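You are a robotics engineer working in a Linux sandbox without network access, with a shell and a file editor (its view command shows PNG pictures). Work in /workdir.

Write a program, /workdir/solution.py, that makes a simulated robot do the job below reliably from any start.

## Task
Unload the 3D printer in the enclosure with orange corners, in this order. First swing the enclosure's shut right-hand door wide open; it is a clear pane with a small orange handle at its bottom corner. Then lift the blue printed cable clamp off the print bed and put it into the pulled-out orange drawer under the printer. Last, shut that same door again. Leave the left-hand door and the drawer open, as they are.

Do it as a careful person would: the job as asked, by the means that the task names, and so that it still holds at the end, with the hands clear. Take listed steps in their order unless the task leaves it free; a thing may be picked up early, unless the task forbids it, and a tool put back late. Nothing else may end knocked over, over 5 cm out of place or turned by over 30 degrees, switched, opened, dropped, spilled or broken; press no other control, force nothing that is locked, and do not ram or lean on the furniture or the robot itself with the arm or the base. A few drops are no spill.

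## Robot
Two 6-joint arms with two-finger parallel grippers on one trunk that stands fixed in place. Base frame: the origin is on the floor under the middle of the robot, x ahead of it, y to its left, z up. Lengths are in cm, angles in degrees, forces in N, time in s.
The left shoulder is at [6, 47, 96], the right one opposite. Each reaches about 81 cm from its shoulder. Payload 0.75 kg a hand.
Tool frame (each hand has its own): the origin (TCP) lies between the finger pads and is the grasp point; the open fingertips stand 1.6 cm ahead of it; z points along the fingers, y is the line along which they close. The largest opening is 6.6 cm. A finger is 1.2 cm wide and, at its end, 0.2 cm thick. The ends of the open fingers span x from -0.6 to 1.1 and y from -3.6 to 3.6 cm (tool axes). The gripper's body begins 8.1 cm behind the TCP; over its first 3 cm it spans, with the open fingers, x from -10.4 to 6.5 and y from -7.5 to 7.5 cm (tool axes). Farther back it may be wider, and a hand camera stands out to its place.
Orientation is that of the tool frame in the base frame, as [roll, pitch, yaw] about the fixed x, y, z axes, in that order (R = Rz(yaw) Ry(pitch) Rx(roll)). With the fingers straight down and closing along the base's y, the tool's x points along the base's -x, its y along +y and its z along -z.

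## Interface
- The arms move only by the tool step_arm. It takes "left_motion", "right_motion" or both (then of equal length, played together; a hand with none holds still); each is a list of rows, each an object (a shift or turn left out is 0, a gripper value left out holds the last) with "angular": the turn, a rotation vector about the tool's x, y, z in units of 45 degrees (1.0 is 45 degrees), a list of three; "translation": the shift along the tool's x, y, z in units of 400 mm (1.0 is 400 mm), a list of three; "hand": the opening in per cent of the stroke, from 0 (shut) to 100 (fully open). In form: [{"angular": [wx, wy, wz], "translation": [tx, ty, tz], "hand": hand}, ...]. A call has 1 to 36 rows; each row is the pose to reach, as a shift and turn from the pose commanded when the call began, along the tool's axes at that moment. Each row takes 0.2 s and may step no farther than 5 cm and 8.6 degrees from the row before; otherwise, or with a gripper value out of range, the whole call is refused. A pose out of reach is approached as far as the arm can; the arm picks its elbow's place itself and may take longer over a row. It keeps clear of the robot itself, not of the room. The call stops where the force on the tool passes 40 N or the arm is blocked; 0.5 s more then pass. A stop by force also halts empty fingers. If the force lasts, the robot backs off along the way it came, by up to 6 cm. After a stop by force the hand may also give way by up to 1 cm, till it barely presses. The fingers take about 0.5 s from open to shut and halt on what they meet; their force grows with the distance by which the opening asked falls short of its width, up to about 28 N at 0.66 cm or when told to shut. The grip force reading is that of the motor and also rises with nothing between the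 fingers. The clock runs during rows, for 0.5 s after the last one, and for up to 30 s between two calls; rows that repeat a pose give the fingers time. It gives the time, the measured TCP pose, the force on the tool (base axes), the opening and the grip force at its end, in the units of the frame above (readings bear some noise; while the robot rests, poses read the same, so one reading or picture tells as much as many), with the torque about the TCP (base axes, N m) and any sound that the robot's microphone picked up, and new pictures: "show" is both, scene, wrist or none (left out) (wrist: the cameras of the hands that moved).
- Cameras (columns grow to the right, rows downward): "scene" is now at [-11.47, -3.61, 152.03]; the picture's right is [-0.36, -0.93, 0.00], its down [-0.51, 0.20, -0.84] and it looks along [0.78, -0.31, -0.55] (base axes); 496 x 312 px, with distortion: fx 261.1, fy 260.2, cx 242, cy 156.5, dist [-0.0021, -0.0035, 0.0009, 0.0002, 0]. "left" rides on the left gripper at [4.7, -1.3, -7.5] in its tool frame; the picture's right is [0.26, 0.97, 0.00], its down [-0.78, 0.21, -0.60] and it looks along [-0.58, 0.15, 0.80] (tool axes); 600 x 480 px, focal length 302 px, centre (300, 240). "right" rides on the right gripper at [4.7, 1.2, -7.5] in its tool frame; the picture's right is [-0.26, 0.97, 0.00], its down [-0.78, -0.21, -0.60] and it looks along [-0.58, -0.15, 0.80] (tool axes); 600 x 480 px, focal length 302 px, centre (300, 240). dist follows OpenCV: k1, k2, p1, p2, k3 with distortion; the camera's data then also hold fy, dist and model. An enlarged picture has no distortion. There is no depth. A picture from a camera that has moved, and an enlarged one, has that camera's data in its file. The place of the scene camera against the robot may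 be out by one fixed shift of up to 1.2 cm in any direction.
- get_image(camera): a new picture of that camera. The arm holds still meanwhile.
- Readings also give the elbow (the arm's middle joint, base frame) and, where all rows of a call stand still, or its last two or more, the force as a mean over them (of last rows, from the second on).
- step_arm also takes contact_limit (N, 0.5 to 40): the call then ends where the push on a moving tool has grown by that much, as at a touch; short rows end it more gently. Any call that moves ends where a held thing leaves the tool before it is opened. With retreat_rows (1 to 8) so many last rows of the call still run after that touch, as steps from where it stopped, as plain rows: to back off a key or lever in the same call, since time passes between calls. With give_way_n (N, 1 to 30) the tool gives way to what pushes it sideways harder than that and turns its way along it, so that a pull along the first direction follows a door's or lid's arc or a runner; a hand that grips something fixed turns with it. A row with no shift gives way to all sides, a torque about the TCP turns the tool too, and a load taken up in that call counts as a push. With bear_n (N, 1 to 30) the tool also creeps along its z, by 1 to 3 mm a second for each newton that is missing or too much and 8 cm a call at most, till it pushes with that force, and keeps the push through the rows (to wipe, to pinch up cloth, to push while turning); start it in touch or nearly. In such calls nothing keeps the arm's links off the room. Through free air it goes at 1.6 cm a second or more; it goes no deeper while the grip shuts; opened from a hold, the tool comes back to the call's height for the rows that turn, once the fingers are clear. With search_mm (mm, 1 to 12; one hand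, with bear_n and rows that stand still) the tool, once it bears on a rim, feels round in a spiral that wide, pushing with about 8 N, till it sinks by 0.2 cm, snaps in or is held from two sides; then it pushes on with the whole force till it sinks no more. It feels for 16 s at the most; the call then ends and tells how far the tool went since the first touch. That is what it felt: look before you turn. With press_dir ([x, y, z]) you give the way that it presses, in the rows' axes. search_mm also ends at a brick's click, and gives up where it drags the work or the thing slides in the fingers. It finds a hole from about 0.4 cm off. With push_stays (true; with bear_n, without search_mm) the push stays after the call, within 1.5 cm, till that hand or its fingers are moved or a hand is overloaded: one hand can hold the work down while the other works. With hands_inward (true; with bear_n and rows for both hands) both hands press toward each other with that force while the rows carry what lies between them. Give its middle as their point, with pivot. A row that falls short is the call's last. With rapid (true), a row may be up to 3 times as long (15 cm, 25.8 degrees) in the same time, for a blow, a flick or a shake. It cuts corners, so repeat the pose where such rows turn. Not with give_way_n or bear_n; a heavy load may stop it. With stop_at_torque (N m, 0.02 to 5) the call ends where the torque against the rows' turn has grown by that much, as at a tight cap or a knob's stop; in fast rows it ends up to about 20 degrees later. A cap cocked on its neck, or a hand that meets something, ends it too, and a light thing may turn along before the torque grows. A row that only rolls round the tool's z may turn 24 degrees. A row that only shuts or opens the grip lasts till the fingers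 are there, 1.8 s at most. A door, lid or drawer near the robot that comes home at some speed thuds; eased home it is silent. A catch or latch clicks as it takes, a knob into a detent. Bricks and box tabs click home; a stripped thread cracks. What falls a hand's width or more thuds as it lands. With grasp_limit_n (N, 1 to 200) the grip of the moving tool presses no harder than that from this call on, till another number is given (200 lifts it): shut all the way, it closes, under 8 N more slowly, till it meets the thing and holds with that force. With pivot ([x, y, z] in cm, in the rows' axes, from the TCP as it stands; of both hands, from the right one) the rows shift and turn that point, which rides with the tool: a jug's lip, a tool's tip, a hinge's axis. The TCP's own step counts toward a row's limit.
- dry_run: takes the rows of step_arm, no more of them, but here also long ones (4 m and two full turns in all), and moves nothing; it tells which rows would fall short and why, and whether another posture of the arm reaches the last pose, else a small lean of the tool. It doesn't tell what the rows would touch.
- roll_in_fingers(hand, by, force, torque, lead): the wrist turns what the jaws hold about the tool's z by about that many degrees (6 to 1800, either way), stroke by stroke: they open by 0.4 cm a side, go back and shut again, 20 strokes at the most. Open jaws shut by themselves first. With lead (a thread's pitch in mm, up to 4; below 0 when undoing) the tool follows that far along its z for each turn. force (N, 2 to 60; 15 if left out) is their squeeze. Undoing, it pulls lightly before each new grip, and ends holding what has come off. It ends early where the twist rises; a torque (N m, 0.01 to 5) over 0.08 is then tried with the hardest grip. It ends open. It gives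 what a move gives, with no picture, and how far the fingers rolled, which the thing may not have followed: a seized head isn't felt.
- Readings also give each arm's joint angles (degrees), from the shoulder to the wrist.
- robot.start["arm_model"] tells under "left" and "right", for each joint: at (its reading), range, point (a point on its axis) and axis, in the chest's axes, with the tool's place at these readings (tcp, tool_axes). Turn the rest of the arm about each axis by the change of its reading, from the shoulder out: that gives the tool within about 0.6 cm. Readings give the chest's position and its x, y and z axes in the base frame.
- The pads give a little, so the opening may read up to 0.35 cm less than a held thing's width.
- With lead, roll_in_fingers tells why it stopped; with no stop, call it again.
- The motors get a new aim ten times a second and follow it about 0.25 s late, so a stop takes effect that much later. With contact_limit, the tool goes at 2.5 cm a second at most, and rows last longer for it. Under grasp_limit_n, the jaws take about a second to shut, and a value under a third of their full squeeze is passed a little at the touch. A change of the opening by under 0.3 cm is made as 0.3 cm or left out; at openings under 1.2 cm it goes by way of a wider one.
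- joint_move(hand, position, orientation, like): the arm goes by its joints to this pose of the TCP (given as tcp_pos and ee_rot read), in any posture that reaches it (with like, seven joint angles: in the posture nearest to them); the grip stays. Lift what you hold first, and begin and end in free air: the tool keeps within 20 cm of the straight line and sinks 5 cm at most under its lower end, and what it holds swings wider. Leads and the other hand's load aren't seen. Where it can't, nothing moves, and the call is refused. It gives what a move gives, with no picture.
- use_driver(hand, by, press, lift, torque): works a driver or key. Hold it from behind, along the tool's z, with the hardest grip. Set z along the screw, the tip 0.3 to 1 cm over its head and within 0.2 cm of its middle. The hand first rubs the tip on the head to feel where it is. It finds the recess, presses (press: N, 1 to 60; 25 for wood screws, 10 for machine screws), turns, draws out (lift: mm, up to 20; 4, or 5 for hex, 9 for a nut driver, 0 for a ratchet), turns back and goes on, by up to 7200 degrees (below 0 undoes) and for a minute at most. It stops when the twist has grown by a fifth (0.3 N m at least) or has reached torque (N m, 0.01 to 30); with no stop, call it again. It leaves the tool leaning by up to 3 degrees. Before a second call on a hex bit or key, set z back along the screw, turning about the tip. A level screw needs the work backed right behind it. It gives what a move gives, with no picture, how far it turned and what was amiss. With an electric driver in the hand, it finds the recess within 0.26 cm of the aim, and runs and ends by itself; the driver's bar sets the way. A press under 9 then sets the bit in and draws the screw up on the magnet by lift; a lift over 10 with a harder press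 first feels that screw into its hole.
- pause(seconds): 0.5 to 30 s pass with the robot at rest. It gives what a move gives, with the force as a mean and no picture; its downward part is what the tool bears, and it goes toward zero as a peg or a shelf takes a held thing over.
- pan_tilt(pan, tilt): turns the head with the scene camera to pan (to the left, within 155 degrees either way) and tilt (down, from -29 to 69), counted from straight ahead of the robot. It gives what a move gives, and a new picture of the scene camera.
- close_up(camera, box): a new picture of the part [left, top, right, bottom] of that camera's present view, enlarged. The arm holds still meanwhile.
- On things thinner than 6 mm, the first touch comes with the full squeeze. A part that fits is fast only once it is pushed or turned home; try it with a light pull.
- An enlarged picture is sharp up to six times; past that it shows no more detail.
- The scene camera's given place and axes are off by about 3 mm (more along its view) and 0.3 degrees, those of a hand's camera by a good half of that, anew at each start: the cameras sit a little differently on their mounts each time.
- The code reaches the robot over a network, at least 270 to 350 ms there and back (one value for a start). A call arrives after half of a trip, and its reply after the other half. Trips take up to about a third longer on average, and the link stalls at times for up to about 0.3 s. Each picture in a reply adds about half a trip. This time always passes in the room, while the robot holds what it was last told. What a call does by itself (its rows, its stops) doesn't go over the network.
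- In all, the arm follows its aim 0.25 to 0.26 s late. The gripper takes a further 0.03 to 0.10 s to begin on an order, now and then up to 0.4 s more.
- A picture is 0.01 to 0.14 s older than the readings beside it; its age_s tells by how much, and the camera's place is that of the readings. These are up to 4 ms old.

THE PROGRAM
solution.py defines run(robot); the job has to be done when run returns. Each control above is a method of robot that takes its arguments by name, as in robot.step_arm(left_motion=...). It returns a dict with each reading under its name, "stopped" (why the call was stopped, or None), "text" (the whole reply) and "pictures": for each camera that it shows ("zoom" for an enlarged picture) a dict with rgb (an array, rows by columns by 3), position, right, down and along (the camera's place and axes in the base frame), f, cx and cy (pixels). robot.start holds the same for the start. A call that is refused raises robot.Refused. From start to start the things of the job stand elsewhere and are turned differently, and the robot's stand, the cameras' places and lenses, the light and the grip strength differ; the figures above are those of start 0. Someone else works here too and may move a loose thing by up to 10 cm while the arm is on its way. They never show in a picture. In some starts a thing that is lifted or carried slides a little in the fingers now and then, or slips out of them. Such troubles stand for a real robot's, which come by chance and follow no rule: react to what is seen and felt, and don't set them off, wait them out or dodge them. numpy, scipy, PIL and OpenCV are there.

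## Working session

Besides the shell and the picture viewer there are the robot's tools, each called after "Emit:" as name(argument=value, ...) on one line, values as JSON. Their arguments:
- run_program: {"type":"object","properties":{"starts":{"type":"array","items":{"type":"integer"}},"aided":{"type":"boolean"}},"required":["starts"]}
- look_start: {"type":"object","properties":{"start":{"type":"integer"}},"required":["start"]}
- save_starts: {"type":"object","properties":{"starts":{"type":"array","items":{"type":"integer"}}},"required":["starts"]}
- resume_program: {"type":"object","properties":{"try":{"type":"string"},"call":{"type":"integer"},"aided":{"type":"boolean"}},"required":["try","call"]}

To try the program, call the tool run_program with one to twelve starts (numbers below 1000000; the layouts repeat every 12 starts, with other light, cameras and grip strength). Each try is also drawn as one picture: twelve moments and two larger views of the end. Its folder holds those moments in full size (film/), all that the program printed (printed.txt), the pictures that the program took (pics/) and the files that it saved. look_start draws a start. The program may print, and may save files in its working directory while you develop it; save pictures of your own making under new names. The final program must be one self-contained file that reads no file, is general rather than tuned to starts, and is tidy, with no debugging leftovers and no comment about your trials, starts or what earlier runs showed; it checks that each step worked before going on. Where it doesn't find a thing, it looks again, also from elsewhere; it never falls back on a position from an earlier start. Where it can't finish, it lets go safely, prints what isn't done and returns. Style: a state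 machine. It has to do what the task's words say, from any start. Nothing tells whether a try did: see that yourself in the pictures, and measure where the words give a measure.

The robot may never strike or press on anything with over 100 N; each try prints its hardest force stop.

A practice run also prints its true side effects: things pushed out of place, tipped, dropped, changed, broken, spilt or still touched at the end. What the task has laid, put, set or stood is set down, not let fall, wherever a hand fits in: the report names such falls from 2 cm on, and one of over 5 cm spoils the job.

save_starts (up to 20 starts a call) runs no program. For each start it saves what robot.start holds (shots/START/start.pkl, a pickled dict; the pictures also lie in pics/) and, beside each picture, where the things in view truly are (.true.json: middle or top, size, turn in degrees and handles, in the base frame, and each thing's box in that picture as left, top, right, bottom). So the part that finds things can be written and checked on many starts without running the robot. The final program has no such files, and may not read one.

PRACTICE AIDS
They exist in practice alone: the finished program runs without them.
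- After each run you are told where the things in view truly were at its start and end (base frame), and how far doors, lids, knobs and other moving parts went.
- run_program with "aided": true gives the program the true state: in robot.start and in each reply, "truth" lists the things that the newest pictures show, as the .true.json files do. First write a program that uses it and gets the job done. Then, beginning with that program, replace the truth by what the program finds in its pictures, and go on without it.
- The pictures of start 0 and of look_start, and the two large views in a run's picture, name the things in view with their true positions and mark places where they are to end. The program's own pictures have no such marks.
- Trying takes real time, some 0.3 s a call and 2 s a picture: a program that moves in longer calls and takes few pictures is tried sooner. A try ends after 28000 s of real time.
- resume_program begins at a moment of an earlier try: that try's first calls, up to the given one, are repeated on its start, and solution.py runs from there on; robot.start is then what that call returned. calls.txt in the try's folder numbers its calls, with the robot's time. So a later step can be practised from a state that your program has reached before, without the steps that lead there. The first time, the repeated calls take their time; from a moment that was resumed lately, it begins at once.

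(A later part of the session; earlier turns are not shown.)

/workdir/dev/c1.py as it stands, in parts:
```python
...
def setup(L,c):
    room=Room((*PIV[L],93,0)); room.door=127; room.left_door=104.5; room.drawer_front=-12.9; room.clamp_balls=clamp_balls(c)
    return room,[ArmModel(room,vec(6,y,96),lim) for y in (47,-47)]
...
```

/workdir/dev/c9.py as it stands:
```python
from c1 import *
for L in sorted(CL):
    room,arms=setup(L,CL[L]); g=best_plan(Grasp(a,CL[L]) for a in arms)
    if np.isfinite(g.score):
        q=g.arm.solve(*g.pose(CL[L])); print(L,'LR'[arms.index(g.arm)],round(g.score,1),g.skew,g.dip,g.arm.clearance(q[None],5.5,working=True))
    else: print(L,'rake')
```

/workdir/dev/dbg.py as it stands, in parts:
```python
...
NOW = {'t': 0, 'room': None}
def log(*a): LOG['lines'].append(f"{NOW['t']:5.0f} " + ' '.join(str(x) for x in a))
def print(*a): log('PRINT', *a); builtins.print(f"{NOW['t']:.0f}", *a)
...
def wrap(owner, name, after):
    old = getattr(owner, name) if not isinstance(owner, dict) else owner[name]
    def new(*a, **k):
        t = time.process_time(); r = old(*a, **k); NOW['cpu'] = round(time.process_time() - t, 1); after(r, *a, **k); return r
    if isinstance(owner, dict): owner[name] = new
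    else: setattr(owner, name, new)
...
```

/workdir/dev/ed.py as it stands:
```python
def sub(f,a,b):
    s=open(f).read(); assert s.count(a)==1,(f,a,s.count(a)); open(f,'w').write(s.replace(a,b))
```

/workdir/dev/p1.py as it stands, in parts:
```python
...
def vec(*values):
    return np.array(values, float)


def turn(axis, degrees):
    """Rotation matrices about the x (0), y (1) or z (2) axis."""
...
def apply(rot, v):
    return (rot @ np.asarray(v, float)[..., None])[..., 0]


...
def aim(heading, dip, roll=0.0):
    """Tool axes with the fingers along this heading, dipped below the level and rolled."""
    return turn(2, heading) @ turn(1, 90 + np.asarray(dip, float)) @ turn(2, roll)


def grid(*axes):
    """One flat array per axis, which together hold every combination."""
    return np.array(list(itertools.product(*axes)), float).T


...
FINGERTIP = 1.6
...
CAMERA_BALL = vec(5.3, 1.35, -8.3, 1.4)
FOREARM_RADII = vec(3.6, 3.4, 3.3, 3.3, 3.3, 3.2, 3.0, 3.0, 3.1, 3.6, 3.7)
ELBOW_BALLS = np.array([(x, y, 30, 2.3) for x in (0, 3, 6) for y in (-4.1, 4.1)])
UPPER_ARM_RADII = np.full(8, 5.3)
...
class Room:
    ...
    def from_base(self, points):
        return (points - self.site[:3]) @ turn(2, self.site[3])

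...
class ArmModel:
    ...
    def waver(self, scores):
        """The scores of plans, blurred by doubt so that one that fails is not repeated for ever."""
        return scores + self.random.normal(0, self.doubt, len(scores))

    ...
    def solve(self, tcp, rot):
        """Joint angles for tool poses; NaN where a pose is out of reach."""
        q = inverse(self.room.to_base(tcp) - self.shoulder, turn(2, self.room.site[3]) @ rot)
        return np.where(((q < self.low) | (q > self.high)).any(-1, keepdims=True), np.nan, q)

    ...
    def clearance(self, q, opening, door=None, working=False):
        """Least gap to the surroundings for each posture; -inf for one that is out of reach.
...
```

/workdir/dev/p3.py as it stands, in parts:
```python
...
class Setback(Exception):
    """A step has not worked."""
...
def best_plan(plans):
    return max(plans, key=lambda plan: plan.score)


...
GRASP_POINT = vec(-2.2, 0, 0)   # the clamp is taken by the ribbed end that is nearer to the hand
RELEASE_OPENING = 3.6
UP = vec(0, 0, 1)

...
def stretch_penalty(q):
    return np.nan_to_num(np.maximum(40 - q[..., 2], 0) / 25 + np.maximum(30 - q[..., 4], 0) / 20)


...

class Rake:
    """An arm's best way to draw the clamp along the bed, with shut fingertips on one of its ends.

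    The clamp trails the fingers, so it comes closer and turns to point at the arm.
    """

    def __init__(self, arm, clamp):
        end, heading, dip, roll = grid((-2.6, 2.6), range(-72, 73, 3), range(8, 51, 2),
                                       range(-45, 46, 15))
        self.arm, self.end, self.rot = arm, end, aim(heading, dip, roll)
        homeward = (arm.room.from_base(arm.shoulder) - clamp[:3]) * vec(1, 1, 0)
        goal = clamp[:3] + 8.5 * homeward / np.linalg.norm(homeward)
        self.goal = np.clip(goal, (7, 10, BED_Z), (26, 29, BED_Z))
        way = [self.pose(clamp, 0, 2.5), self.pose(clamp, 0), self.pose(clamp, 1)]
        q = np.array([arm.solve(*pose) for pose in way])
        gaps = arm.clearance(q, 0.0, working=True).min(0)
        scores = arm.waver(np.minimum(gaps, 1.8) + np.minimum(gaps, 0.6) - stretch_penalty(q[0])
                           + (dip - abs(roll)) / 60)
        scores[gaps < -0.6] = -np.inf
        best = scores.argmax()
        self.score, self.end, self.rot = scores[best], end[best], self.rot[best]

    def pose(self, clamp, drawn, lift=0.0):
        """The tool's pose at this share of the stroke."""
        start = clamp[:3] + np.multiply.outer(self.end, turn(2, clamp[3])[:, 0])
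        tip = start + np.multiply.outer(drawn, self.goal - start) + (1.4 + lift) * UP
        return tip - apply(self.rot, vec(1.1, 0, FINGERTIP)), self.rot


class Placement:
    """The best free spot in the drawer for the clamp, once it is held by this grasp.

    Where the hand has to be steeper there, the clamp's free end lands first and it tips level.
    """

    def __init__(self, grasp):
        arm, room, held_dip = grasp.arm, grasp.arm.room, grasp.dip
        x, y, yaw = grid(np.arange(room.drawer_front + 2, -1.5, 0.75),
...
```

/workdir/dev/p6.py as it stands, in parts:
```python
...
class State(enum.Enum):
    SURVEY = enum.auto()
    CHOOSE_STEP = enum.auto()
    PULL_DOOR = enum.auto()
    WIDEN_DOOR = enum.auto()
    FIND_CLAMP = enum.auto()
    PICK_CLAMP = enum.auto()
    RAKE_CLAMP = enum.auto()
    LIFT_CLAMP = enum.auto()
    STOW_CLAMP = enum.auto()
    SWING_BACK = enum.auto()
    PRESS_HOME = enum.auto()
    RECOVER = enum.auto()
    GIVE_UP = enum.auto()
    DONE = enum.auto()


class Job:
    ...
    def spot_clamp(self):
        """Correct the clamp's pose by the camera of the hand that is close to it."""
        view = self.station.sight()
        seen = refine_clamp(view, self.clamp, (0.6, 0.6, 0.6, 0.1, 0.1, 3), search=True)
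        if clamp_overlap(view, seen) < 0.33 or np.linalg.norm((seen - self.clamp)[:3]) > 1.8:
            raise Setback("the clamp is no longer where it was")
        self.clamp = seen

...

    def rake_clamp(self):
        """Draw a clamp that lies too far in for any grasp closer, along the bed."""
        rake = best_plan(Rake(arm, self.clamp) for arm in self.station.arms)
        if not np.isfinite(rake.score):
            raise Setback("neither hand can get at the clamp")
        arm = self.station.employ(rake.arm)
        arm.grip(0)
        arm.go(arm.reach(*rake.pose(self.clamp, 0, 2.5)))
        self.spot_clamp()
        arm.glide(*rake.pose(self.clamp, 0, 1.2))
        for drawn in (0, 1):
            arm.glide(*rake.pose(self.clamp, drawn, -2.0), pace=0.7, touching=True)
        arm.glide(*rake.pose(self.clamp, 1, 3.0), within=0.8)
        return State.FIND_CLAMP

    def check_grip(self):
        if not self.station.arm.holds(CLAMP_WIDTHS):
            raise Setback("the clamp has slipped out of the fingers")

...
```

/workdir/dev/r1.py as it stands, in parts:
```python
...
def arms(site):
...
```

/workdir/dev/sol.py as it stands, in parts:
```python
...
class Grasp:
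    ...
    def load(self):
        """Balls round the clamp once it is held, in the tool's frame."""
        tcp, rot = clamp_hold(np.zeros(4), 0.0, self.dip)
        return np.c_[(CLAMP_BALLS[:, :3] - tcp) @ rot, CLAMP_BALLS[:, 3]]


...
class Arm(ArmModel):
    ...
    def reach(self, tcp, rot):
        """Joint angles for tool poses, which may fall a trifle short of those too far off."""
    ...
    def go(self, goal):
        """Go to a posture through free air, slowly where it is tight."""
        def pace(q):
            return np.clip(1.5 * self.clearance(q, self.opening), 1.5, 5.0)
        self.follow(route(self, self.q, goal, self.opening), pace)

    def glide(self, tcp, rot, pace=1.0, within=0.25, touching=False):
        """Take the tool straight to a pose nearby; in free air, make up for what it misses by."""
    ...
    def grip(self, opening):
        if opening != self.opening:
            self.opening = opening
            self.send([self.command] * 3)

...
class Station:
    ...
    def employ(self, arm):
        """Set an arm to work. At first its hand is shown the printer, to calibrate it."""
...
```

```bash
cd /workdir/dev && cat > c11.py <<'EOF'
from c1 import *
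C=[(l,c) for l,c,r in pickle.load(open('../tmp/c1.pkl','rb')) if r in 'rX']+[(2,vec(16.67,28.38,6.5,162.9)),(0,vec(16.16,18.55,6.5,9.7)),(7,vec(14.6,25.95,6.5,112.9))]
def two(x):
    L,c=x; room,arms=setup(L,c); o=f'{L:2d} {c[0]:5.1f} {c[1]:5.1f} {c[3]:5.0f}'
    flip,skew,dip,roll=grid((0,180),range(-88,89,4),range(14,61,2),(-30,-15,0,15,30))
    rot=aim(c[3]+flip+skew,dip,roll)
    for tag,x,z,op,ok in (('rake',2.6,1.4,0.,dip>0),('hook',1.2,1.5,0.,dip>=20),('tug',2.4,1.0,3.8,(np.abs(skew)<=28)&(np.abs(roll)<=15))):
        tip=c[:3]+apply(turn(2,c[3]+flip),vec(-x,0,z))
        tcp=tip-apply(rot,vec(1.1,0,FINGERTIP))
        best=(-9,)
        for a,h in zip(arms,'LR'):
            q=a.solve(tcp,rot); q[~ok]=np.nan; g=a.clearance(q,op,working=True); s=np.minimum(g,1.5)-np.abs(roll)/100+dip/100; k=s.argmax()
            if s[k]>best[0]: best=(s[k],f' | {tag} {h} gap {g[k]:4.1f} sk {skew[k]:3.0f} dip {dip[k]:2.0f} r {roll[k]:3.0f}')
        o+=best[1] if len(best)>1 else ' | none                             '
    return o
if __name__=='__main__':
    for o in Pool(2).map(two,C): print(o)
EOF
python c11.py
```

```text
 0  14.2  21.8   -13 | rake L gap  1.4 sk  -4 dip 28 r   0 | hook L gap  1.1 sk  -4 dip 22 r -30 | tug L gap  1.4 sk  -4 dip 28 r -15
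 0  17.0  25.2   -12 | rake L gap  0.5 sk   4 dip 24 r -15 | hook L gap  0.2 sk   4 dip 20 r -30 | tug L gap  0.2 sk   4 dip 24 r -15
 0  16.7  21.7   -16 | rake L gap  0.6 sk   0 dip 20 r -30 | hook L gap -0.3 sk  -4 dip 20 r -30 | tug L gap -0.0 sk  -4 dip 24 r -15
 0  16.6  28.2   -10 | rake L gap  0.8 sk  12 dip 26 r -15 | hook L gap  0.6 sk  12 dip 20 r -30 | tug L gap  0.6 sk  12 dip 26 r -15
 0  16.5  24.1   -20 | rake L gap  1.0 sk  12 dip 22 r -30 | hook L gap  0.1 sk   8 dip 22 r -15 | tug L gap  0.2 sk   8 dip 26 r   0
 0  16.9  27.1   -18 | rake L gap  0.9 sk  20 dip 22 r -30 | hook L gap  0.3 sk  16 dip 20 r -30 | tug L gap  0.4 sk  16 dip 26 r -15
 2  15.0  29.4   -16 | rake L gap  0.1 sk  24 dip 24 r   0 | hook L gap -0.1 sk  24 dip 20 r -15 | tug L gap -0.1 sk  24 dip 26 r   0
 2  17.5  29.2   -15 | rake L gap -0.8 sk  20 dip 20 r   0 | hook L gap -1.2 sk  20 dip 20 r   0 | tug L gap -1.0 sk  20 dip 22 r   0
 2  17.3  29.8   -20 | rake L gap -0.7 sk  28 dip 20 r   0 | hook L gap -1.1 sk  28 dip 20 r -15 | tug L gap -0.9 sk  28 dip 22 r   0
 2  15.5  23.9   -23 | rake R gap  1.7 sk  56 dip 26 r  30 | hook R gap  1.1 sk  56 dip 24 r  30 | tug L gap -0.3 sk  16 dip 24 r   0
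 2  16.3  26.2   -22 | rake R gap  0.2 sk  60 dip 18 r  30 | hook L gap -0.7 sk  20 dip 20 r   0 | tug L gap -0.6 sk  20 dip 24 r   0
 2  14.8  28.1   -11 | rake L gap  0.4 sk  16 dip 24 r   0 | hook L gap -0.3 sk  12 dip 22 r   0 | tug L gap  0.3 sk  16 dip 24 r -15
 2  16.6  26.2   -11 | rake R gap  0.2 sk  48 dip 18 r  30 | hook L gap -0.8 sk   8 dip 20 r   0 | tug L gap -0.6 sk   8 dip 22 r   0
 2  13.7  27.3   -15 | rake R gap  1.5 sk  56 dip 24 r  30 | hook R gap  0.7 sk  52 dip 20 r  30 | tug L gap  0.7 sk  16 dip 24 r   0
 2  16.2  26.1   -17 | rake R gap  0.6 sk  60 dip 20 r  30 | hook L gap -0.8 sk  12 dip 20 r   0 | tug L gap -0.3 sk  16 dip 22 r -15
 2  13.6  27.2   -13 | rake R gap  1.5 sk  48 dip 24 r  30 | hook R gap  1.1 sk  52 dip 22 r  30 | tug L gap  0.9 sk  16 dip 24 r   0
 2  16.9  27.5   -24 | rake L gap -0.4 sk  28 dip 20 r -15 | hook L gap -1.0 sk  24 dip 20 r   0 | tug L gap -0.6 sk  28 dip 20 r -15
 2  13.6  28.1   -22 | rake L gap  1.0 sk  24 dip 22 r   0 | hook L gap  0.2 sk  24 dip 24 r   0 | tug L gap  0.8 sk  28 dip 24 r   0
 3   8.3   9.2    50 | rake R gap  1.7 sk -76 dip 52 r   0 | hook R gap  1.7 sk -68 dip 52 r   0 | tug R gap -0.6 sk -20 dip 60 r -15
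 3  10.9   9.0    49 | rake R gap  1.5 sk -72 dip 46 r   0 | hook R gap  1.9 sk -64 dip 46 r   0 | tug R gap -0.3 sk -28 dip 58 r -15
 5  14.9  20.9   -34 | rake R gap  1.6 sk  64 dip 32 r   0 | hook R gap  1.8 sk  56 dip 28 r  15 | tug L gap -0.1 sk  20 dip 22 r -15
 5  15.8  24.4   -36 | rake R gap  1.0 sk  72 dip 22 r  30 | hook R gap  0.7 sk  68 dip 20 r  30 | tug L gap -0.6 sk  28 dip 22 r   0
 5  14.8  29.5   -45 | rake L gap -0.2 sk  56 dip 24 r   0 | hook L gap -0.5 sk  52 dip 22 r   0 | tug L gap -2.9 sk  -4 dip 18 r   0
 6  19.4  16.4    18 | rake L gap  0.6 sk -28 dip 22 r -30 | hook L gap -0.5 sk -32 dip 20 r   0 | tug R gap -0.1 sk   4 dip 22 r  15
 6  19.5  13.8    25 | rake R gap  0.9 sk -16 dip 22 r  30 | hook R gap -0.5 sk  -8 dip 20 r   0 | tug R gap  0.2 sk -12 dip 24 r  15
 6  18.1  11.2    30 | rake R gap  1.3 sk -28 dip 26 r  30 | hook R gap  1.1 sk -28 dip 22 r  30 | tug R gap  1.0 sk -28 dip 28 r  15
 6  18.2  15.5    20 | rake R gap  1.1 sk  -4 dip 24 r  30 | hook R gap  0.7 sk  -4 dip 20 r  30 | tug R gap  0.4 sk   0 dip 26 r  15
 6  20.0  16.9    22 | rake L gap  0.3 sk -32 dip 20 r -30 | hook L gap -0.6 sk -36 dip 20 r -15 | tug R gap -0.6 sk   4 dip 20 r  15
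 6  17.7  20.7    24 | rake L gap  1.1 sk -20 dip 24 r -30 | hook L gap  0.8 sk -20 dip 22 r -30 | tug L gap  0.5 sk -24 dip 28 r   0
 7  18.9  19.6   117 | rake L gap  2.0 sk  68 dip 36 r   0 | hook L gap  2.1 sk  64 dip 34 r   0 | tug L gap -1.8 sk  20 dip 16 r   0
 7  17.1  20.6   116 | rake L gap  1.8 sk  72 dip 42 r   0 | hook L gap  1.9 sk  68 dip 40 r   0 | tug L gap -0.7 sk  28 dip 26 r   0
 7  19.4  18.7   113 | rake L gap  1.7 sk  68 dip 34 r   0 | hook L gap  1.7 sk  64 dip 32 r   0 | tug L gap -2.3 sk  24 dip 14 r   0
 8  16.0  29.4   148 | rake R gap  2.1 sk  68 dip 34 r   0 | hook R gap  1.8 sk  64 dip 32 r   0 | tug L gap -3.1 sk -24 dip 54 r   0
 8  18.5  29.0   146 | rake R gap  1.7 sk  76 dip 30 r  15 | hook R gap  1.5 sk  68 dip 28 r  15 | tug L gap -3.0 sk -16 dip 48 r  15
 8  20.3  26.1   152 | rake R gap  1.7 sk  60 dip 32 r   0 | hook R gap  1.5 sk  52 dip 28 r  15 | tug L gap -3.1 sk -24 dip 36 r   0
 8  23.9  25.4   147 | rake R gap  1.0 sk  60 dip 22 r  30 | hook R gap  0.6 sk  60 dip 20 r  30 | tug L gap -3.3 sk -12 dip 32 r   0
 8  21.7  27.4   149 | rake R gap  1.3 sk  60 dip 24 r  30 | hook R gap  1.1 sk  60 dip 22 r  30 | tug L gap -3.1 sk -12 dip 32 r   0
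11  18.7  29.0    -0 | rake R gap  1.7 sk  32 dip 32 r   0 | hook R gap  1.4 sk  36 dip 30 r   0 | tug R gap  1.3 sk  28 dip 30 r  15
 2  16.7  28.4   163 | rake L gap -0.6 sk  20 dip 20 r   0 | hook L gap -0.8 sk  20 dip 20 r   0 | tug L gap -0.7 sk  20 dip 22 r   0
 0  16.2  18.6    10 | rake R gap  1.4 sk  20 dip 26 r  15 | hook R gap  1.1 sk  20 dip 22 r  30 | tug R gap  1.0 sk  20 dip 26 r  15
 7  14.6  25.9   113 | rake L gap  1.5 sk  88 dip 36 r   0 | hook L gap  1.7 sk  88 dip 38 r   0 | tug L gap -1.9 sk  28 dip 52 r   0
```

```bash
cd /workdir/dev && mkdir -p bak2 && cp p?.py bak2/ && cat > e62.py <<'EOF'
import re
from ed import sub
s=open('p3.py').read()
a=s.index('class Rake:'); b=s.index('class Placement:')
s=s[:a]+'''class Drag:
    """An arm's best way to draw the clamp closer along the bed, by its nearer end.

    In line with the clamp, the very tips of the fingers pinch that end. Across it, they stay shut
    and catch in the groove between its posts. It trails them, and so turns to point at the arm.
    """

    def __init__(self, arm, clamp):
        flip, skew, dip, roll = grid((0, 180), range(-88, 89, 4), range(14, 51, 2),
                                     range(-30, 31, 15))
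        pinch = (np.abs(skew) <= 28) & (np.abs(roll) <= 15)
        homeward = (arm.room.from_base(arm.shoulder) - clamp[:3]) * vec(1, 1, 0)
        goal = clamp[:3] + 8.5 * homeward / np.linalg.norm(homeward)
        self.arm, self.goal = arm, np.clip(goal[:2], (7, 10), (26, 29))
        self.flip, self.height = flip, np.where(pinch, 0.9, 1.4)
        self.rot = aim(clamp[3] + flip + skew, dip, roll)
        way = [self.pose(clamp, 0, 2.5), self.pose(clamp, 0), self.pose(clamp, 1)]
        q = np.array([arm.solve(*pose) for pose in way])
        gaps = np.full(len(flip), -np.inf)
        for usable, opening in ((pinch, DRAG_OPENING), (~pinch & (np.abs(skew) + dip > 62), 0.0)):
            gaps[usable] = arm.clearance(q[:, usable], opening, working=True).min(0)
        scores = arm.waver(np.minimum(gaps, 1.8) + np.minimum(gaps, 0.6) + 0.5 * pinch
                           + (dip - np.abs(roll)) / 60 - stretch_penalty(q[1]))
        scores[gaps < -0.9] = -np.inf
        best = scores.argmax()
        self.score, self.flip, self.height, self.rot = (
            values[best] for values in (scores, flip, self.height, self.rot))
        self.opening, self.press = (DRAG_OPENING, 0.3) if pinch[best] else (0.0, 2.0)

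    def pose(self, clamp, drawn, lift=0.0):
        """The tool's pose at this share of the stroke."""
        start = clamp[:3] - 2.4 * turn(2, clamp[3] + self.flip)[..., 0]
        tip = start + drawn * (vec(*self.goal, clamp[2]) - start)
        tip[..., 2] += self.height + lift
        return tip - apply(self.rot, vec(1.1, 0, FINGERTIP)), self.rot


'''+s[b:]
open('p3.py','w').write(s)
sub('p3.py','RELEASE_OPENING = 3.6\n','RELEASE_OPENING, DRAG_OPENING = 3.6, 4.4\n')
s=open('p6.py').read()
a=s.index('    def rake_clamp(self):'); b=s.index('    def check_grip(self):')
s=s[:a]+'''    def drag_clamp(self):
        """Draw a clamp that lies too far in for a good grasp closer, along the bed."""
        drag = best_plan(Drag(arm, self.clamp) for arm in self.station.arms)
        if not np.isfinite(drag.score):
            raise Setback("neither hand can get at the clamp")
        arm = self.station.employ(drag.arm)
        arm.grip(drag.opening)
        arm.go(arm.reach(*drag.pose(self.clamp, 0, 2.5)))
        self.spot_clamp()
        arm.glide(*drag.pose(self.clamp, 0, 1.2), within=0.5)
        arm.glide(*drag.pose(self.clamp, 0, -drag.press), pace=0.7, touching=True)
        arm.grip(0)
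        arm.glide(*drag.pose(self.clamp, 1, -drag.press), pace=0.7, touching=True)
        arm.grip(drag.opening)
        arm.glide(*drag.pose(self.clamp, 1, 3.0), within=0.8)
        return State.FIND_CLAMP

'''+s[b:]
s=s.replace('RAKE_CLAMP','DRAG_CLAMP')
open('p6.py','w').write(s)
s=open('dbg.py').read()
s=re.sub(r"wrap\(Rake.*\n","wrap(Drag, '__init__', lambda r, s, arm, clamp: log('  drag', arm.hand, 'score %.1f opening %.1f' % (s.score, s.opening), s.goal, s.rot[:, 2], 'roll %.0f' % np.degrees(np.arctan2(s.rot[2,1],-s.rot[2,0])), 'cpu', NOW['cpu']))\n",s)
open('dbg.py','w').write(s)
EOF
PYTHONPATH=. python e62.py && sed -i 's/Rake(/Drag(/' c1.py && ./build.sh dbg.py x_resume.py && python c1.py | head -12; cat > c12.py <<'EOF'
from c1 import *
C=[(l,c) for l,c,r in pickle.load(open('../tmp/c1.pkl','rb')) if r in 'rX']+[(2,vec(16.67,28.38,6.5,162.9)),(0,vec(16.16,18.55,6.5,9.7)),(7,vec(14.6,25.95,6.5,112.9))]
def two(x):
    L,c=x; room,arms=setup(L,c); o=f'{L:2d} {c[0]:5.1f} {c[1]:5.1f} {c[3]:5.0f}'
    r=best_plan(Drag(a,c) for a in arms); q=np.array([r.arm.solve(*r.pose(c,*k)) for k in ((0,2.5),(0,0),(1,0))]); rot=r.rot
    sk=(np.degrees(np.arctan2(rot[1,2],rot[0,2]))-c[3]-r.flip+180)%360-180
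    return o+f' {"LR"[arms.index(r.arm)]} {"pinch" if r.opening else "rake "} gap {r.arm.clearance(q,r.opening,working=True)} sk {sk:3.0f} dip {np.degrees(np.arcsin(-rot[2,2])):3.0f} roll {np.degrees(np.arctan2(rot[2,1],-rot[2,0])):4.0f} e {q[1,2]:.0f}'
if __name__=='__main__':
    for o in Pool(2).map(two,C): print(o)
EOF
python c12.py
```

```text
0 [  8.6  23.7   6.5 -15. ] ........rrrrrrtttttttttt
1 [ 13.8  12.7   6.5 -50. ] ........................
2 [  8.6  28.    6.5 -18. ] ........rrrrrrrrrrrrtttt
3 [ 9.5 15.   6.5 47. ] ..........rrtttttttttttt
4 [ 17.1  28.    6.5 -64. ] ...............ttttttttt
5 [  6.5  26.    6.5 -37. ] ..rrrttttttttttttttttttt
6 [10.6 17.8  6.5 24. ] .............Xrrrrrttttt
7 [ 10.8  21.3   6.5 116. ] .rrrtttttttttttttttttttt
8 [ 14.3  24.1   6.5 148. ] ..rrrrrttttttttttttttttt
9 [14.4 16.3  6.5 13. ] .......................t
10 [ 11.   18.5   6.5 154. ] ........................
11 [14.3 21.8  6.5  0. ] ...............rtttttttt
 0  14.2  21.8   -13 L pinch gap [1.1 1.  1.1] sk  -8 dip  26 roll  -15 e 41
 0  17.0  25.2   -12 L pinch gap [-0.   0.   0.7] sk   0 dip  24 roll  -15 e 36
 0  16.7  21.7   -16 L pinch gap [ 0.  -0.2  0.5] sk  -4 dip  22 roll  -15 e 32
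 0  16.6  28.2   -10 L pinch gap [0.3 0.4 2.3] sk   8 dip  26 roll  -15 e 37
 0  16.5  24.1   -20 L pinch gap [0.4 0.1 1.1] sk   8 dip  24 roll  -15 e 34
 0  16.9  27.1   -18 L pinch gap [0.2 0.1 1.8] sk  12 dip  24 roll  -15 e 40
 2  15.0  29.4   -16 L pinch gap [-0.1 -0.1  2.5] sk  24 dip  26 roll    0 e 56
 2  17.5  29.2   -15 L pinch gap [-0.9 -0.9  1.5] sk  20 dip  22 roll   15 e 53
 2  17.3  29.8   -20 L pinch gap [-0.8 -0.9  1.3] sk  28 dip  22 roll   15 e 52
 2  15.5  23.9   -23 R rake  gap [2.4 1.  1.5] sk  52 dip  22 roll   30 e 32
 2  16.3  26.2   -22 L pinch gap [-0.6 -0.6  1.2] sk  20 dip  24 roll    0 e 55
 2  14.8  28.1   -11 L pinch gap [0.2 0.1 2.4] sk  16 dip  26 roll    0 e 55
 2  16.6  26.2   -11 L pinch gap [-0.6 -0.6  1. ] sk   8 dip  24 roll    0 e 54
 2  13.7  27.3   -15 L pinch gap [0.8 0.7 2.6] sk  16 dip  24 roll    0 e 63
 2  16.2  26.1   -17 L pinch gap [-0.2 -0.3  1.4] sk  16 dip  22 roll  -15 e 56
 2  13.6  27.2   -13 L pinch gap [1.  0.9 2.7] sk  16 dip  24 roll    0 e 60
 2  16.9  27.5   -24 L pinch gap [-0.4 -0.6  1.8] sk  28 dip  20 roll  -15 e 55
 2  13.6  28.1   -22 L pinch gap [0.9 0.7 2.8] sk  28 dip  24 roll    0 e 60
 3   8.3   9.2    50 R rake  gap [2.  2.  3.3] sk -72 dip  44 roll    0 e 44
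 3  10.9   9.0    49 R rake  gap [2.1 2.1 3.3] sk -72 dip  36 roll    0 e 41
 5  14.9  20.9   -34 R rake  gap [1.9 1.8 3.3] sk  64 dip  26 roll   15 e 41
 5  15.8  24.4   -36 L pinch gap [-0.6 -0.7  0.6] sk  28 dip  22 roll    0 e 59
 5  14.8  29.5   -45 L rake  gap [0.2 0.1 2.5] sk  56 dip  18 roll  -30 e 62
 6  19.4  16.4    18 R pinch gap [-0.3 -0.6 -0.4] sk   8 dip  20 roll   15 e 34
 6  19.5  13.8    25 R pinch gap [-0.2 -0.3 -0.4] sk  -8 dip  24 roll    0 e 31
 6  18.1  11.2    30 R pinch gap [0.6 0.4 0.6] sk -20 dip  28 roll    0 e 38
 6  18.2  15.5    20 R pinch gap [ 0.  -0.1 -0. ] sk   4 dip  26 roll  -15 e 32
 6  20.0  16.9    22 L rake  gap [-inf -inf -4.2] sk -88 dip  14 roll  -30 e nan
 6  17.7  20.7    24 L pinch gap [0.6 0.5 1.5] sk -24 dip  26 roll  -15 e 32
 7  18.9  19.6   117 L rake  gap [2.1 1.7 2. ] sk  68 dip  32 roll    0 e 34
 7  17.1  20.6   116 L rake  gap [1.8 1.8 3. ] sk  72 dip  34 roll    0 e 42
 7  19.4  18.7   113 L rake  gap [2.  1.7 1.9] sk  68 dip  32 roll    0 e 33
 8  16.0  29.4   148 R rake  gap [2.8 1.7 1.9] sk  72 dip  32 roll    0 e 33
 8  18.5  29.0   146 R rake  gap [2.6 1.7 1.5] sk  68 dip  26 roll   30 e 34
 8  20.3  26.1   152 R rake  gap [2.4 1.7 1.7] sk  52 dip  26 roll   30 e 36
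 8  23.9  25.4   147 R rake  gap [1.7 0.2 0.2] sk  56 dip  18 roll   30 e 31
 8  21.7  27.4   149 R rake  gap [2.  1.  0.9] sk  60 dip  22 roll   30 e 31
11  18.7  29.0    -0 R rake  gap [2.2 1.3 1.3] sk  36 dip  30 roll    0 e 33
 2  16.7  28.4   163 L pinch gap [-0.6 -0.7  1.8] sk  20 dip  22 roll    0 e 57
 0  16.2  18.6    10 R pinch gap [2.6 0.5 1.9] sk  16 dip  22 roll   15 e 34
 7  14.6  25.9   113 L rake  gap [1.7 1.7 3.3] sk  88 dip  34 roll    0 e 54
```

Emit:
resume_program(try="045_start314", call=50, aided=true)

```text
start 314: the program ran to its end; ended at 374 s after 90 calls; force stops 4, the hardest at 40 N; side effects: tower a left door was changed; picture: runs/054_start314/film.png
truly, at the start (base frame, cm): orange enclosure right door middle [49.4, -8.9, 114.6], turned to 0.0 degrees (shut 0.0, open 130.0); blue cable clamp middle [58.0, 8.4, 100.5], turned -108.0 degrees; orange tool drawer middle [45.3, -7.4, 84.0], slid to 13.0 (shut 0.0, open 16.0); orange enclosure left door middle [39.1, 27.4, 114.6], turned to 105.0 degrees (shut 0.0, open 130.0); orange enclosure power button middle [49.0, 27.7, 97.9], slid to -0.0 (shut 0.0, open 0.3); black enclosure left door middle [44.3, -51.1, 123.0], turned to 99.0 degrees (shut 0.0, open 130.0); hex key middle [41.0, -7.2, 83.3], turned -86.0 degrees; stubby screwdriver middle [47.5, -7.2, 84.7], turned -95.0 degrees; orange enclosure printer dial middle [52.7, 8.4, 96.9], turned to -50.0 degrees (shut -50.0, open 50.0); black enclosure power button middle [53.6, -50.0, 102.6], slid to -0.0 (shut 0.0, open 0.3); pink nozzle label middle [56.4, -47.4, 136.6], turned -90.0 degrees; textured steel sheet middle [65.2, -0.1, 99.5], turned -90.0 degrees; orange enclosure print bed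 middle [66.0, -0.1, 98.9], slid to -15.0 (shut -15.0, open 5.0)
truly, at the end (base frame, cm): orange enclosure right door middle [49.4, -8.9, 114.6], turned to -0.0 degrees (shut 0.0, open 130.0); blue cable clamp middle [43.4, -6.4, 84.0], turned -162.0 degrees; orange tool drawer middle [45.3, -7.4, 84.0], slid to 13.04 (shut 0.0, open 16.0); black enclosure left door middle [44.3, -51.1, 123.0], turned to 99.0 degrees (shut 0.0, open 130.0); orange enclosure left door middle [39.7, 29.1, 114.6], turned to 115.0 degrees (shut 0.0, open 130.0); black enclosure power button middle [53.6, -50.0, 102.6], slid to -0.0 (shut 0.0, open 0.3); orange enclosure power button middle [49.0, 27.7, 97.9], slid to -0.0 (shut 0.0, open 0.3); pink nozzle label middle [56.4, -47.4, 136.6], turned -90.0 degrees; black enclosure printer dial middle [56.8, -69.8, 101.4], turned to -50.0 degrees (shut -50.0, open 50.0)
truly, parts that move: orange enclosure right door turns from 0 (shut) to 130 (open) degrees: 0 at the start, 0 to 127.8 on the way, -0 at the end; orange tool drawer slides from 0 (shut) to 160 (open) mm: 130 at the start, 130 to 130.4 on the way, 130.4 at the end; orange enclosure left door turns from 0 (shut) to 130 (open) degrees: 105 at the start, 105 to 115 on the way, 115 at the end; orange enclosure power button slides from 0 (shut) to 3 (open) mm: -0 at the start, -0 to -0 on the way, -0 at the end; black enclosure left door turns from 0 (shut) to 130 (open) degrees: 99 at the start, 99 to 99 on the way, 99 at the end; orange enclosure printer dial turns from -50 (shut) to 50 (open) degrees: -50 at the start, -50 to -50 on the way, -50 at the end; black enclosure power button slides from 0 (shut) to 3 (open) mm: -0 at the start, -0 to -0 on the way, -0 at the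 end; orange enclosure print bed slides from -150 (shut) to 50 (open) mm: -150 at the start, -150 to -149.9 on the way, -149.9 at the end
173 Setback in DRAG_CLAMP: the left arm stopped in row 4 (left hand): the force on the tool passed its limit at 40 N (the readings are from after the stop); the commanded pose is now the measured one
374 Done: the clamp is in the drawer and the door is shut.
```

```bash
cd /workdir/runs/054_start314 && grep -v -E '^ *[0-9]+   (fit|setting|sightings|route|door)' log.txt | cut -c1-210 | sed -n 1,70p
```

```text
  137 == SURVEY 
  140 == FIND_CLAMP 
  140   clamp [ 16.25  28.53   6.5  160.  ] -> [ 16.66  28.41   6.5  162.96] overlap 0.77 -> 0.87 
  140 == PICK_CLAMP 
  140   grasp left score -inf skew -48 dip 20
  140   grasp right score -inf skew -48 dip 20
  140 == DRAG_CLAMP 
  140   drag left score -0.2 opening 4.4 [ 9.48 29.  ] [ 0.91  0.05 -0.41] roll 0 cpu 0.2
  140   drag right score -inf opening 0.0 [10.37 22.7 ] [ 0.25  0.94 -0.24] roll -30 cpu 0.1
  159   l p=[-8.31 20.06  9.5 ] miss=[-0.31  0.06 -0.5 ] e=63 up=1 trim=[ 0.31 -0.06  0.5 ] F=[-6. 12. -2.] w=6.6 
  162   l p=[-14.23  20.13   9.97] miss=[-0.23  0.13 -0.03] e=64 up=0 trim=[ 0.53 -0.19  0.52] F=[ 3. -4. -6.] w=6.6 
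  162   calib site [ 49.94 -20.43  92.6   -0.34] off [ 0.08 -0.37 -0.31 -5.14 -3.4  -3.6 ] mount [-0.02  0.03  0.02  0.04  0.   -0.02] chi 10.1
  164   grip 4.4 -> 4.4 
  168 STOP stopped in row 14 (left hand): the force on the tool passed its limit at 40 N (the readings are from after the stop); the commanded pose is now the measured one
  168   l p=[11.85 26.74 13.08] miss=[-1.5  -2.32  1.52] e=43 up=1 trim=[0. 0. 0.] F=[ 3. -6.  1.] w=4.4  MOVED orange enclosure left door 105.0 -> 106.4
  170   l p=[12.85 28.72 11.99] miss=[-0.51 -0.34  0.43] e=46 up=1 trim=[ 0.49  0.34 -0.5 ] F=[-10.   4.   8.] w=4.4  MOVED orange enclosure left door 106.4 -> 108.6
  170   clamp [ 16.66  28.41   6.5  162.96] -> [ 17.06  27.73   7.32 162.89] overlap 0.39 -> 0.74  TRUE clamp [16.7 28.3  7.5] yaw -16 tilt 0 door 127.8
  172 STOP stopped in row 3 (left hand): the force on the tool passed its limit at 40 N (the readings are from after the stop); the commanded pose is now the measured one
  172   l p=[12.54 27.92 12.52] miss=[-1.22 -0.47  1.44] e=45 up=1 trim=[0. 0. 0.] F=[  6. -10.   3.] w=4.4  MOVED orange enclosure left door 108.6 -> 107.9
  173 STOP stopped in row 4 (left hand): the force on the tool passed its limit at 40 N (the readings are from after the stop); the commanded pose is now the measured one
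  173   l p=[12.42 27.7  12.42] miss=[-1.33 -0.69  1.34] e=45 up=1 trim=[0. 0. 0.] F=[-2. -0. -0.] w=4.4  MOVED orange enclosure left door 107.9 -> 107.7
  173 PRINT Setback in DRAG_CLAMP: the left arm stopped in row 4 (left hand): the force on the tool passed its limit at 40 N (the readings are from after the stop); the commanded pose is now the measured one
  173 == RECOVER  TRUE clamp [16.7 28.3  7.5] yaw -16 tilt 0 door 127.8
  175   grip 5.9 -> 5.9 
  178   l p=[ 9.12 28.14 14.57] miss=[ 0.39  0.54 -0.44] e=53 up=0 trim=[0. 0. 0.] F=[ 21. -21.   2.] w=5.9 T MOVED orange enclosure left door 107.7 -> 108.7
  192   l p=[-29.8   67.33  19.74] miss=[-0.11  0.06  0.31] e=114 up=0 trim=[ 0.12 -0.05 -0.31] F=[ 8. -2.  7.] w=5.9 
  192 == FIND_CLAMP  TRUE clamp [16.7 28.3  7.5] yaw -16 tilt 0 door 127.8
  192   clamp [ 16.24  28.52   6.5  160.  ] -> [ 16.66  28.41   6.5  162.91] overlap 0.77 -> 0.87  TRUE clamp [16.7 28.3  7.5] yaw -16 tilt 0 door 127.8
  192 == PICK_CLAMP  TRUE clamp [16.7 28.3  7.5] yaw -16 tilt 0 door 127.8
  192   grasp left score -inf skew -48 dip 20
  192   grasp right score -inf skew -48 dip 20
  192 == DRAG_CLAMP  TRUE clamp [16.7 28.3  7.5] yaw -16 tilt 0 door 127.8
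  192   drag left score -0.5 opening 4.4 [ 9.49 29.  ] [ 0.91  0.05 -0.41] roll 0 cpu 0.2
  192   drag right score -inf opening 0.0 [10.39 22.68] [ 0.25  0.94 -0.24] roll -30 cpu 0.1
  198   grip 4.4 -> 4.4 
  210 STOP stopped in row 12 (left hand): the force on the tool passed its limit at 40 N (the readings are from after the stop); the commanded pose is now the measured one
  210   l p=[13.26 29.07 12.5 ] miss=[-0.1   0.01  0.94] e=46 up=1 trim=[0. 0. 0.] F=[ 7. -6.  1.] w=4.4  MOVED orange enclosure left door 108.7 -> 115.0
  211   l p=[13.35 28.93 11.52] miss=[-0.   -0.14 -0.03] e=45 up=1 trim=[0.03 0.12 0.09] F=[-19.  20.  -3.] w=4.4 
  211   clamp [ 16.66  28.41   6.5  162.91] -> [ 17.14  27.75   7.35 162.39] overlap 0.37 -> 0.75  TRUE clamp [16.7 28.3  7.5] yaw -16 tilt 0 door 127.8
  214   l p=[13.88 28.5  10.94] miss=[ 0.05  0.07 -0.17] e=41 up=1 trim=[-0.01  0.05  0.26] F=[-17.  17.  -2.] w=4.4 
  216   l p=[13.93 28.48  9.61] miss=[0.09 0.05 0.  ] e=44 up=1 trim=[-0.01  0.05  0.26] F=[ 3. -5.  8.] w=4.4 T
  218   grip 0 -> 2.38 
  225   l p=[ 8.32 28.71 10.1 ] miss=[-0.16 -0.24  0.49] e=64 up=0 trim=[-0.01  0.05  0.26] F=[ 17. -18.  -1.] w=2.38 T
  226   grip 4.4 -> 4.38 
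  228   l p=[ 8.3  28.95 13.42] miss=[-0.17 -0.    0.52] e=60 up=0 trim=[ 0.17  0.05 -0.25] F=[-0.  1. -8.] w=4.38 
  228 == FIND_CLAMP  TRUE clamp [10.9 29.2  7.5] yaw 2 tilt 0 door 127.8
  241   l p=[-29.71  67.19  19.25] miss=[-0.02 -0.08 -0.17] e=116 up=0 trim=[ 0.19  0.13 -0.06] F=[ 8. -1.  7.] w=4.38 
  241   clamp [10.36 29.32  6.5   0.  ] -> [10.81 29.31  6.5   0.72] overlap 0.76 -> 0.86  TRUE clamp [10.9 29.2  7.5] yaw 2 tilt 0 door 127.8
  241 == PICK_CLAMP  TRUE clamp [10.9 29.2  7.5] yaw 2 tilt 0 door 127.8
  241   grasp left score 0.9 skew 4 dip 28
  241   grasp right score -0.3 skew 32 dip 22
  241   place [ -6.31  12.75  -9.9  -72.  ] dip 52 tilt 24 cpu 1.0
  245   grip 5.3 -> 5.28 
  257   l p=[ 6.03 29.19 12.29] miss=[ 0.18  0.18 -0.11] e=63 up=1 trim=[0.01 0.01 0.03] F=[ 1. -2.  5.] w=5.28 
  257   clamp [10.81 29.31  6.5   0.72] -> [11.05 28.94  7.25  1.3 ] overlap 0.44 -> 0.75  TRUE clamp [10.9 29.2  7.5] yaw 2 tilt 0 door 127.8
  259   l p=[ 7.29 28.69 10.8 ] miss=[-0.02 -0.   -0.06] e=59 up=1 trim=[0.03 0.02 0.08] F=[-14.  15.  -1.] w=5.28 
  259   clamp [11.05 28.94  7.25  1.3 ] -> [10.98 28.84  7.32  1.44] overlap 0.78 -> 0.79  TRUE clamp [10.9 29.2  7.5] yaw 2 tilt 0 door 127.8
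  262   l p=[ 8.21 28.62  8.99] miss=[-0.01 -0.06 -0.05] e=59 up=1 trim=[0.03 0.02 0.08] F=[-14.  15.  -1.] w=5.28 T
  264   grip 0 -> 2.38 
  264 == LIFT_CLAMP  TRUE clamp [10.9 29.1  7.5] yaw 3 tilt 0 door 127.8
  264   sticks False 0.41 0.42 0.39 0.35 0.34 36
  266   l p=[ 6.01 28.36 13.48] miss=[-0.16 -0.12  0.27] e=58 up=0 trim=[ 0.17  0.15 -0.  ] F=[ 1.  1. -9.] w=2.38 
  266   seat 37 38 iou 0.73 area 2431 2872  TRUE clamp [ 8.6 28.9 12.1] yaw 3 tilt 0 door 127.8
  266 == STOW_CLAMP  TRUE clamp [ 8.6 28.9 12.1] yaw 3 tilt 0 door 127.8
  272   l p=[-6.69 14.46  0.69] miss=[ 0.12  0.19 -0.33] e=61 up=1 trim=[ 0.06 -0.05  0.31] F=[ 2. -3.  6.] w=2.38 
  272   calib site [ 50.12 -20.46  92.63  -0.72] off [ 0.2   0.02 -0.14 -4.4  -4.21 -3.96] mount [ 0.13  0.07  0.01 -0.2   0.   -0.05] chi 20.5
  274   l p=[-6.72 14.32  1.34] miss=[0.08 0.05 0.32] e=59 up=0 trim=[-0.05 -0.12  0.21] F=[  9. -10.  -4.] w=2.38 
  277   l p=[-6.86 14.29 -4.54] miss=[-0.05  0.02 -0.06] e=65 up=1 trim=[-0.05 -0.12  0.21] F=[ 2. -2.  6.] w=2.38 T
  280   l p=[-7.09 14.96 -7.11] miss=[-0.02 -0.13  0.6 ] e=69 up=1 trim=[-0.05 -0.12  0.21] F=[ 1. -3.  9.] w=2.38 T
  281   grip 3.2 -> 3.18  MOVED orange tool drawer 13.0 -> 13.04
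```

```bash
cd /workdir/dev && cat > e63.py <<'EOF'
from ed import sub
sub('p1.py', 'ELBOW_BALLS = np.array([(x, y, 30, 2.3) for x in (0, 3, 6) for y in (-4.1, 4.1)])', 'ELBOW_BALLS = np.array([(x, y, 30, 3.5) for x in (1, 6) for y in (-3.0, 3.0)])')
sub('p1.py', 'vec(3.6, 3.4, 3.3, 3.3, 3.3, 3.2, 3.0, 3.0, 3.1, 3.6, 3.7)', 'vec(3.6, 3.4, 3.3, 3.3, 3.3, 3.2, 3.0, 2.6, 2.5, 3.0, 3.7)')
EOF
PYTHONPATH=. python e63.py && ./build.sh dbg.py x_resume.py && python c1.py | head -12; python c12.py | grep -v rake; python c9.py; grep -h -E "elbow|lateral" ../runs/04[6-9]*/printed.txt
```

```text
0 [  8.6  23.7   6.5 -15. ] ..........rrrrrrtttttttt
1 [ 13.8  12.7   6.5 -50. ] ........................
2 [  8.6  28.    6.5 -18. ] .........rrrrrrrrrrttttt
3 [ 9.5 15.   6.5 47. ] .........rrrtttttttttttt
4 [ 17.1  28.    6.5 -64. ] ...............ttttttttt
5 [  6.5  26.    6.5 -37. ] .....rrrtttttttttttttttt
6 [10.6 17.8  6.5 24. ] .............Xrrrrrttttt
7 [ 10.8  21.3   6.5 116. ] rrrttttttttttttttttttttt
8 [ 14.3  24.1   6.5 148. ] ..rrrrrttttttttttttttttt
9 [14.4 16.3  6.5 13. ] .......................t
10 [ 11.   18.5   6.5 154. ] ........................
11 [14.3 21.8  6.5  0. ] ...............rtttttttt
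 0  14.2  21.8   -13 L pinch gap [1.2 1.  1.1] sk  -8 dip  26 roll  -15 e 41
 0  17.0  25.2   -12 L pinch gap [0.3 0.1 0.2] sk  -4 dip  24 roll  -15 e 41
 0  16.7  21.7   -16 L pinch gap [-0.1 -0.2  0.2] sk  -8 dip  22 roll  -15 e 36
 0  16.6  28.2   -10 L pinch gap [0.5 0.4 2.2] sk   4 dip  28 roll    0 e 37
 0  16.5  24.1   -20 L pinch gap [0.5 0.1 0.5] sk   4 dip  24 roll  -15 e 39
 0  16.9  27.1   -18 L pinch gap [0.2 0.2 1.4] sk   8 dip  26 roll  -15 e 41
 2  15.0  29.4   -16 L pinch gap [0.4 0.3 2.3] sk  20 dip  26 roll  -15 e 62
 2  17.5  29.2   -15 L pinch gap [-0.5 -0.7  1.6] sk  16 dip  20 roll  -15 e 61
 2  17.3  29.8   -20 L pinch gap [-0.5 -0.6  1.6] sk  24 dip  20 roll  -15 e 61
 2  16.3  26.2   -22 L pinch gap [-0.1 -0.3  1.1] sk  16 dip  22 roll  -15 e 62
 2  14.8  28.1   -11 L pinch gap [0.4 0.3 2.1] sk   8 dip  26 roll    0 e 64
 2  16.6  26.2   -11 L pinch gap [-0.2 -0.4  0.8] sk   4 dip  22 roll  -15 e 61
 2  13.7  27.3   -15 L pinch gap [1.  1.  2.3] sk  12 dip  26 roll    0 e 65
 2  16.2  26.1   -17 L pinch gap [-0.3 -0.4  0.7] sk   8 dip  24 roll    0 e 61
 2  16.9  27.5   -24 L pinch gap [-0.5 -0.7  1.5] sk  20 dip  22 roll    0 e 61
 3  19.2  12.9    44 R pinch gap [1.  0.6 0.6] sk -28 dip  30 roll  -15 e 49
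 5  15.8  24.4   -36 L pinch gap [-0.4 -0.5  0.3] sk  24 dip  24 roll    0 e 60
 6  19.4  16.4    18 R pinch gap [ 0.3 -0.6 -0.4] sk   8 dip  20 roll   15 e 34
 6  19.5  13.8    25 R pinch gap [ 0.2 -0.3 -0.4] sk  -8 dip  24 roll    0 e 31
 6  18.1  11.2    30 R pinch gap [0.8 0.8 0.6] sk -20 dip  30 roll    0 e 34
 6  18.2  15.5    20 R pinch gap [ 0.5 -0.1 -0. ] sk   4 dip  26 roll  -15 e 32
 6  17.7  20.7    24 L pinch gap [0.6 0.4 1.1] sk -24 dip  26 roll  -15 e 32
 2  16.7  28.4   163 L pinch gap [-0.4 -0.5  1.8] sk  16 dip  24 roll    0 e 59
 0  16.2  18.6    10 R pinch gap [2.6 0.5 1.9] sk  16 dip  22 roll   15 e 34
0 L 1.5 0.0 42.0 [1.9]
1 L 1.8 0.0 56.0 [1.8]
2 L 0.9 16.0 38.0 [1.9]
3 R 1.4 -12.0 54.0 [1.8]
4 L 1.1 16.0 64.0 [1.7]
5 L 0.7 28.0 44.0 [1.9]
6 R 1.3 0.0 36.0 [1.9]
7 L 0.0 44.0 38.0 [1.8]
8 R -0.0 48.0 40.0 [1.8]
9 L 1.8 0.0 56.0 [1.8]
10 L 1.8 0.0 56.0 [1.8]
11 R 1.3 4.0 42.0 [1.9]
  File "solution.py", line 1906, in _elbow
    print(f'elbow {elbow} r4 {q[3]:.0f} door {d0} {dm} -> {d1} edge beyond elbow %.1f lateral %.2f' % place(far, d1, piv), 'off %.2f' % arm.offsets[0])
  File "solution.py", line 1906, in _elbow
    print(f'elbow {elbow} r4 {q[3]:.0f} door {d0} {dm} -> {d1} edge beyond elbow %.1f lateral %.2f' % place(far, d1, piv), 'off %.2f' % arm.offsets[0])
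166 elbow 26 r4 0 door 105.0  -> 105.5 edge beyond elbow 3.7 lateral 3.49 off -0.32
210 elbow 33 r4 0 door 105.5  -> 106.0 edge beyond elbow 4.7 lateral 3.35 off -0.32
246 elbow 40 r4 0 door 106.0  -> 106.0 edge beyond elbow 5.7 lateral 3.06 off -0.32
283 elbow 47 r4 0 door 106.0  -> 106.0 edge beyond elbow 7.2 lateral 2.19 off -0.32
316 elbow 54 r4 0 door 106.0  -> 106.0 edge beyond elbow 7.9 lateral 2.13 off -0.32
345 elbow 62 r4 0 door 106.0  -> 106.0 edge beyond elbow 9.3 lateral 2.22 off -0.32
168 elbow 26 r4 0 door 105.0  -> 107.3 edge beyond elbow -1.0 lateral 6.42 off -0.01
198 elbow 33 r4 0 door 107.3  -> 110.1 edge beyond elbow -0.8 lateral 6.45 off -0.01
229 elbow 40 r4 0 door 110.1  -> 112.5 edge beyond elbow 0.2 lateral 6.49 off -0.01
261 elbow 47 r4 0 door 112.5  -> 118.6 edge beyond elbow 0.8 lateral 6.44 off -0.01
```

```bash
cd /workdir/dev && cat > e64.py <<'EOF'
from ed import sub
sub('p1.py', 'vec(3.6, 3.4, 3.3, 3.3, 3.3, 3.2, 3.0, 2.6, 2.5, 3.0, 3.7)', 'vec(3.6, 3.4, 3.3, 3.3, 3.3, 3.2, 3.0, 2.8, 2.9, 3.4, 3.7)')
EOF
PYTHONPATH=. python e64.py && ./build.sh dbg.py x_resume.py && python c1.py | head -12; python c12.py | tail -3; python c9.py; grep -n "ELBOW_BALLS =\|FOREARM_RADII =" bak1/p1.py
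```

```text
0 [  8.6  23.7   6.5 -15. ] .........rrrrrrttttttttt
1 [ 13.8  12.7   6.5 -50. ] ........................
2 [  8.6  28.    6.5 -18. ] .........XXrrrrrrrrrtttt
3 [ 9.5 15.   6.5 47. ] .........rrrtttttttttttt
4 [ 17.1  28.    6.5 -64. ] ...............ttttttttt
5 [  6.5  26.    6.5 -37. ] ...rrrtttttttttttttttttt
6 [10.6 17.8  6.5 24. ] .............Xrrrrrttttt
7 [ 10.8  21.3   6.5 116. ] rrrttttttttttttttttttttt
8 [ 14.3  24.1   6.5 148. ] ..rrrrrttttttttttttttttt
9 [14.4 16.3  6.5 13. ] .......................t
10 [ 11.   18.5   6.5 154. ] ........................
11 [14.3 21.8  6.5  0. ] ...............rtttttttt
 2  16.7  28.4   163 L pinch gap [-0.6 -0.7  1.5] sk  16 dip  22 roll    0 e 61
 0  16.2  18.6    10 R pinch gap [2.6 0.5 1.9] sk  16 dip  22 roll   15 e 34
 7  14.6  25.9   113 L rake  gap [1.9 1.9 3.3] sk  88 dip  34 roll    0 e 54
0 L 1.5 0.0 42.0 [1.9]
1 L 1.8 0.0 56.0 [1.8]
2 L 0.8 16.0 34.0 [1.9]
3 R 1.4 -12.0 54.0 [1.8]
4 L 1.1 16.0 64.0 [1.7]
5 L 0.6 28.0 42.0 [1.8]
6 R 1.3 0.0 36.0 [1.9]
7 L 0.0 44.0 38.0 [1.8]
8 R -0.0 48.0 40.0 [1.8]
9 L 1.8 0.0 56.0 [1.8]
10 L 1.8 0.0 56.0 [1.8]
11 R 1.3 4.0 42.0 [1.9]
115:FOREARM_RADII = vec(3.6, 3.4, 3.3, 3.3, 3.3, 3.5, 3.8, 4.2, 4.6, 5.0, 5.3)
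```

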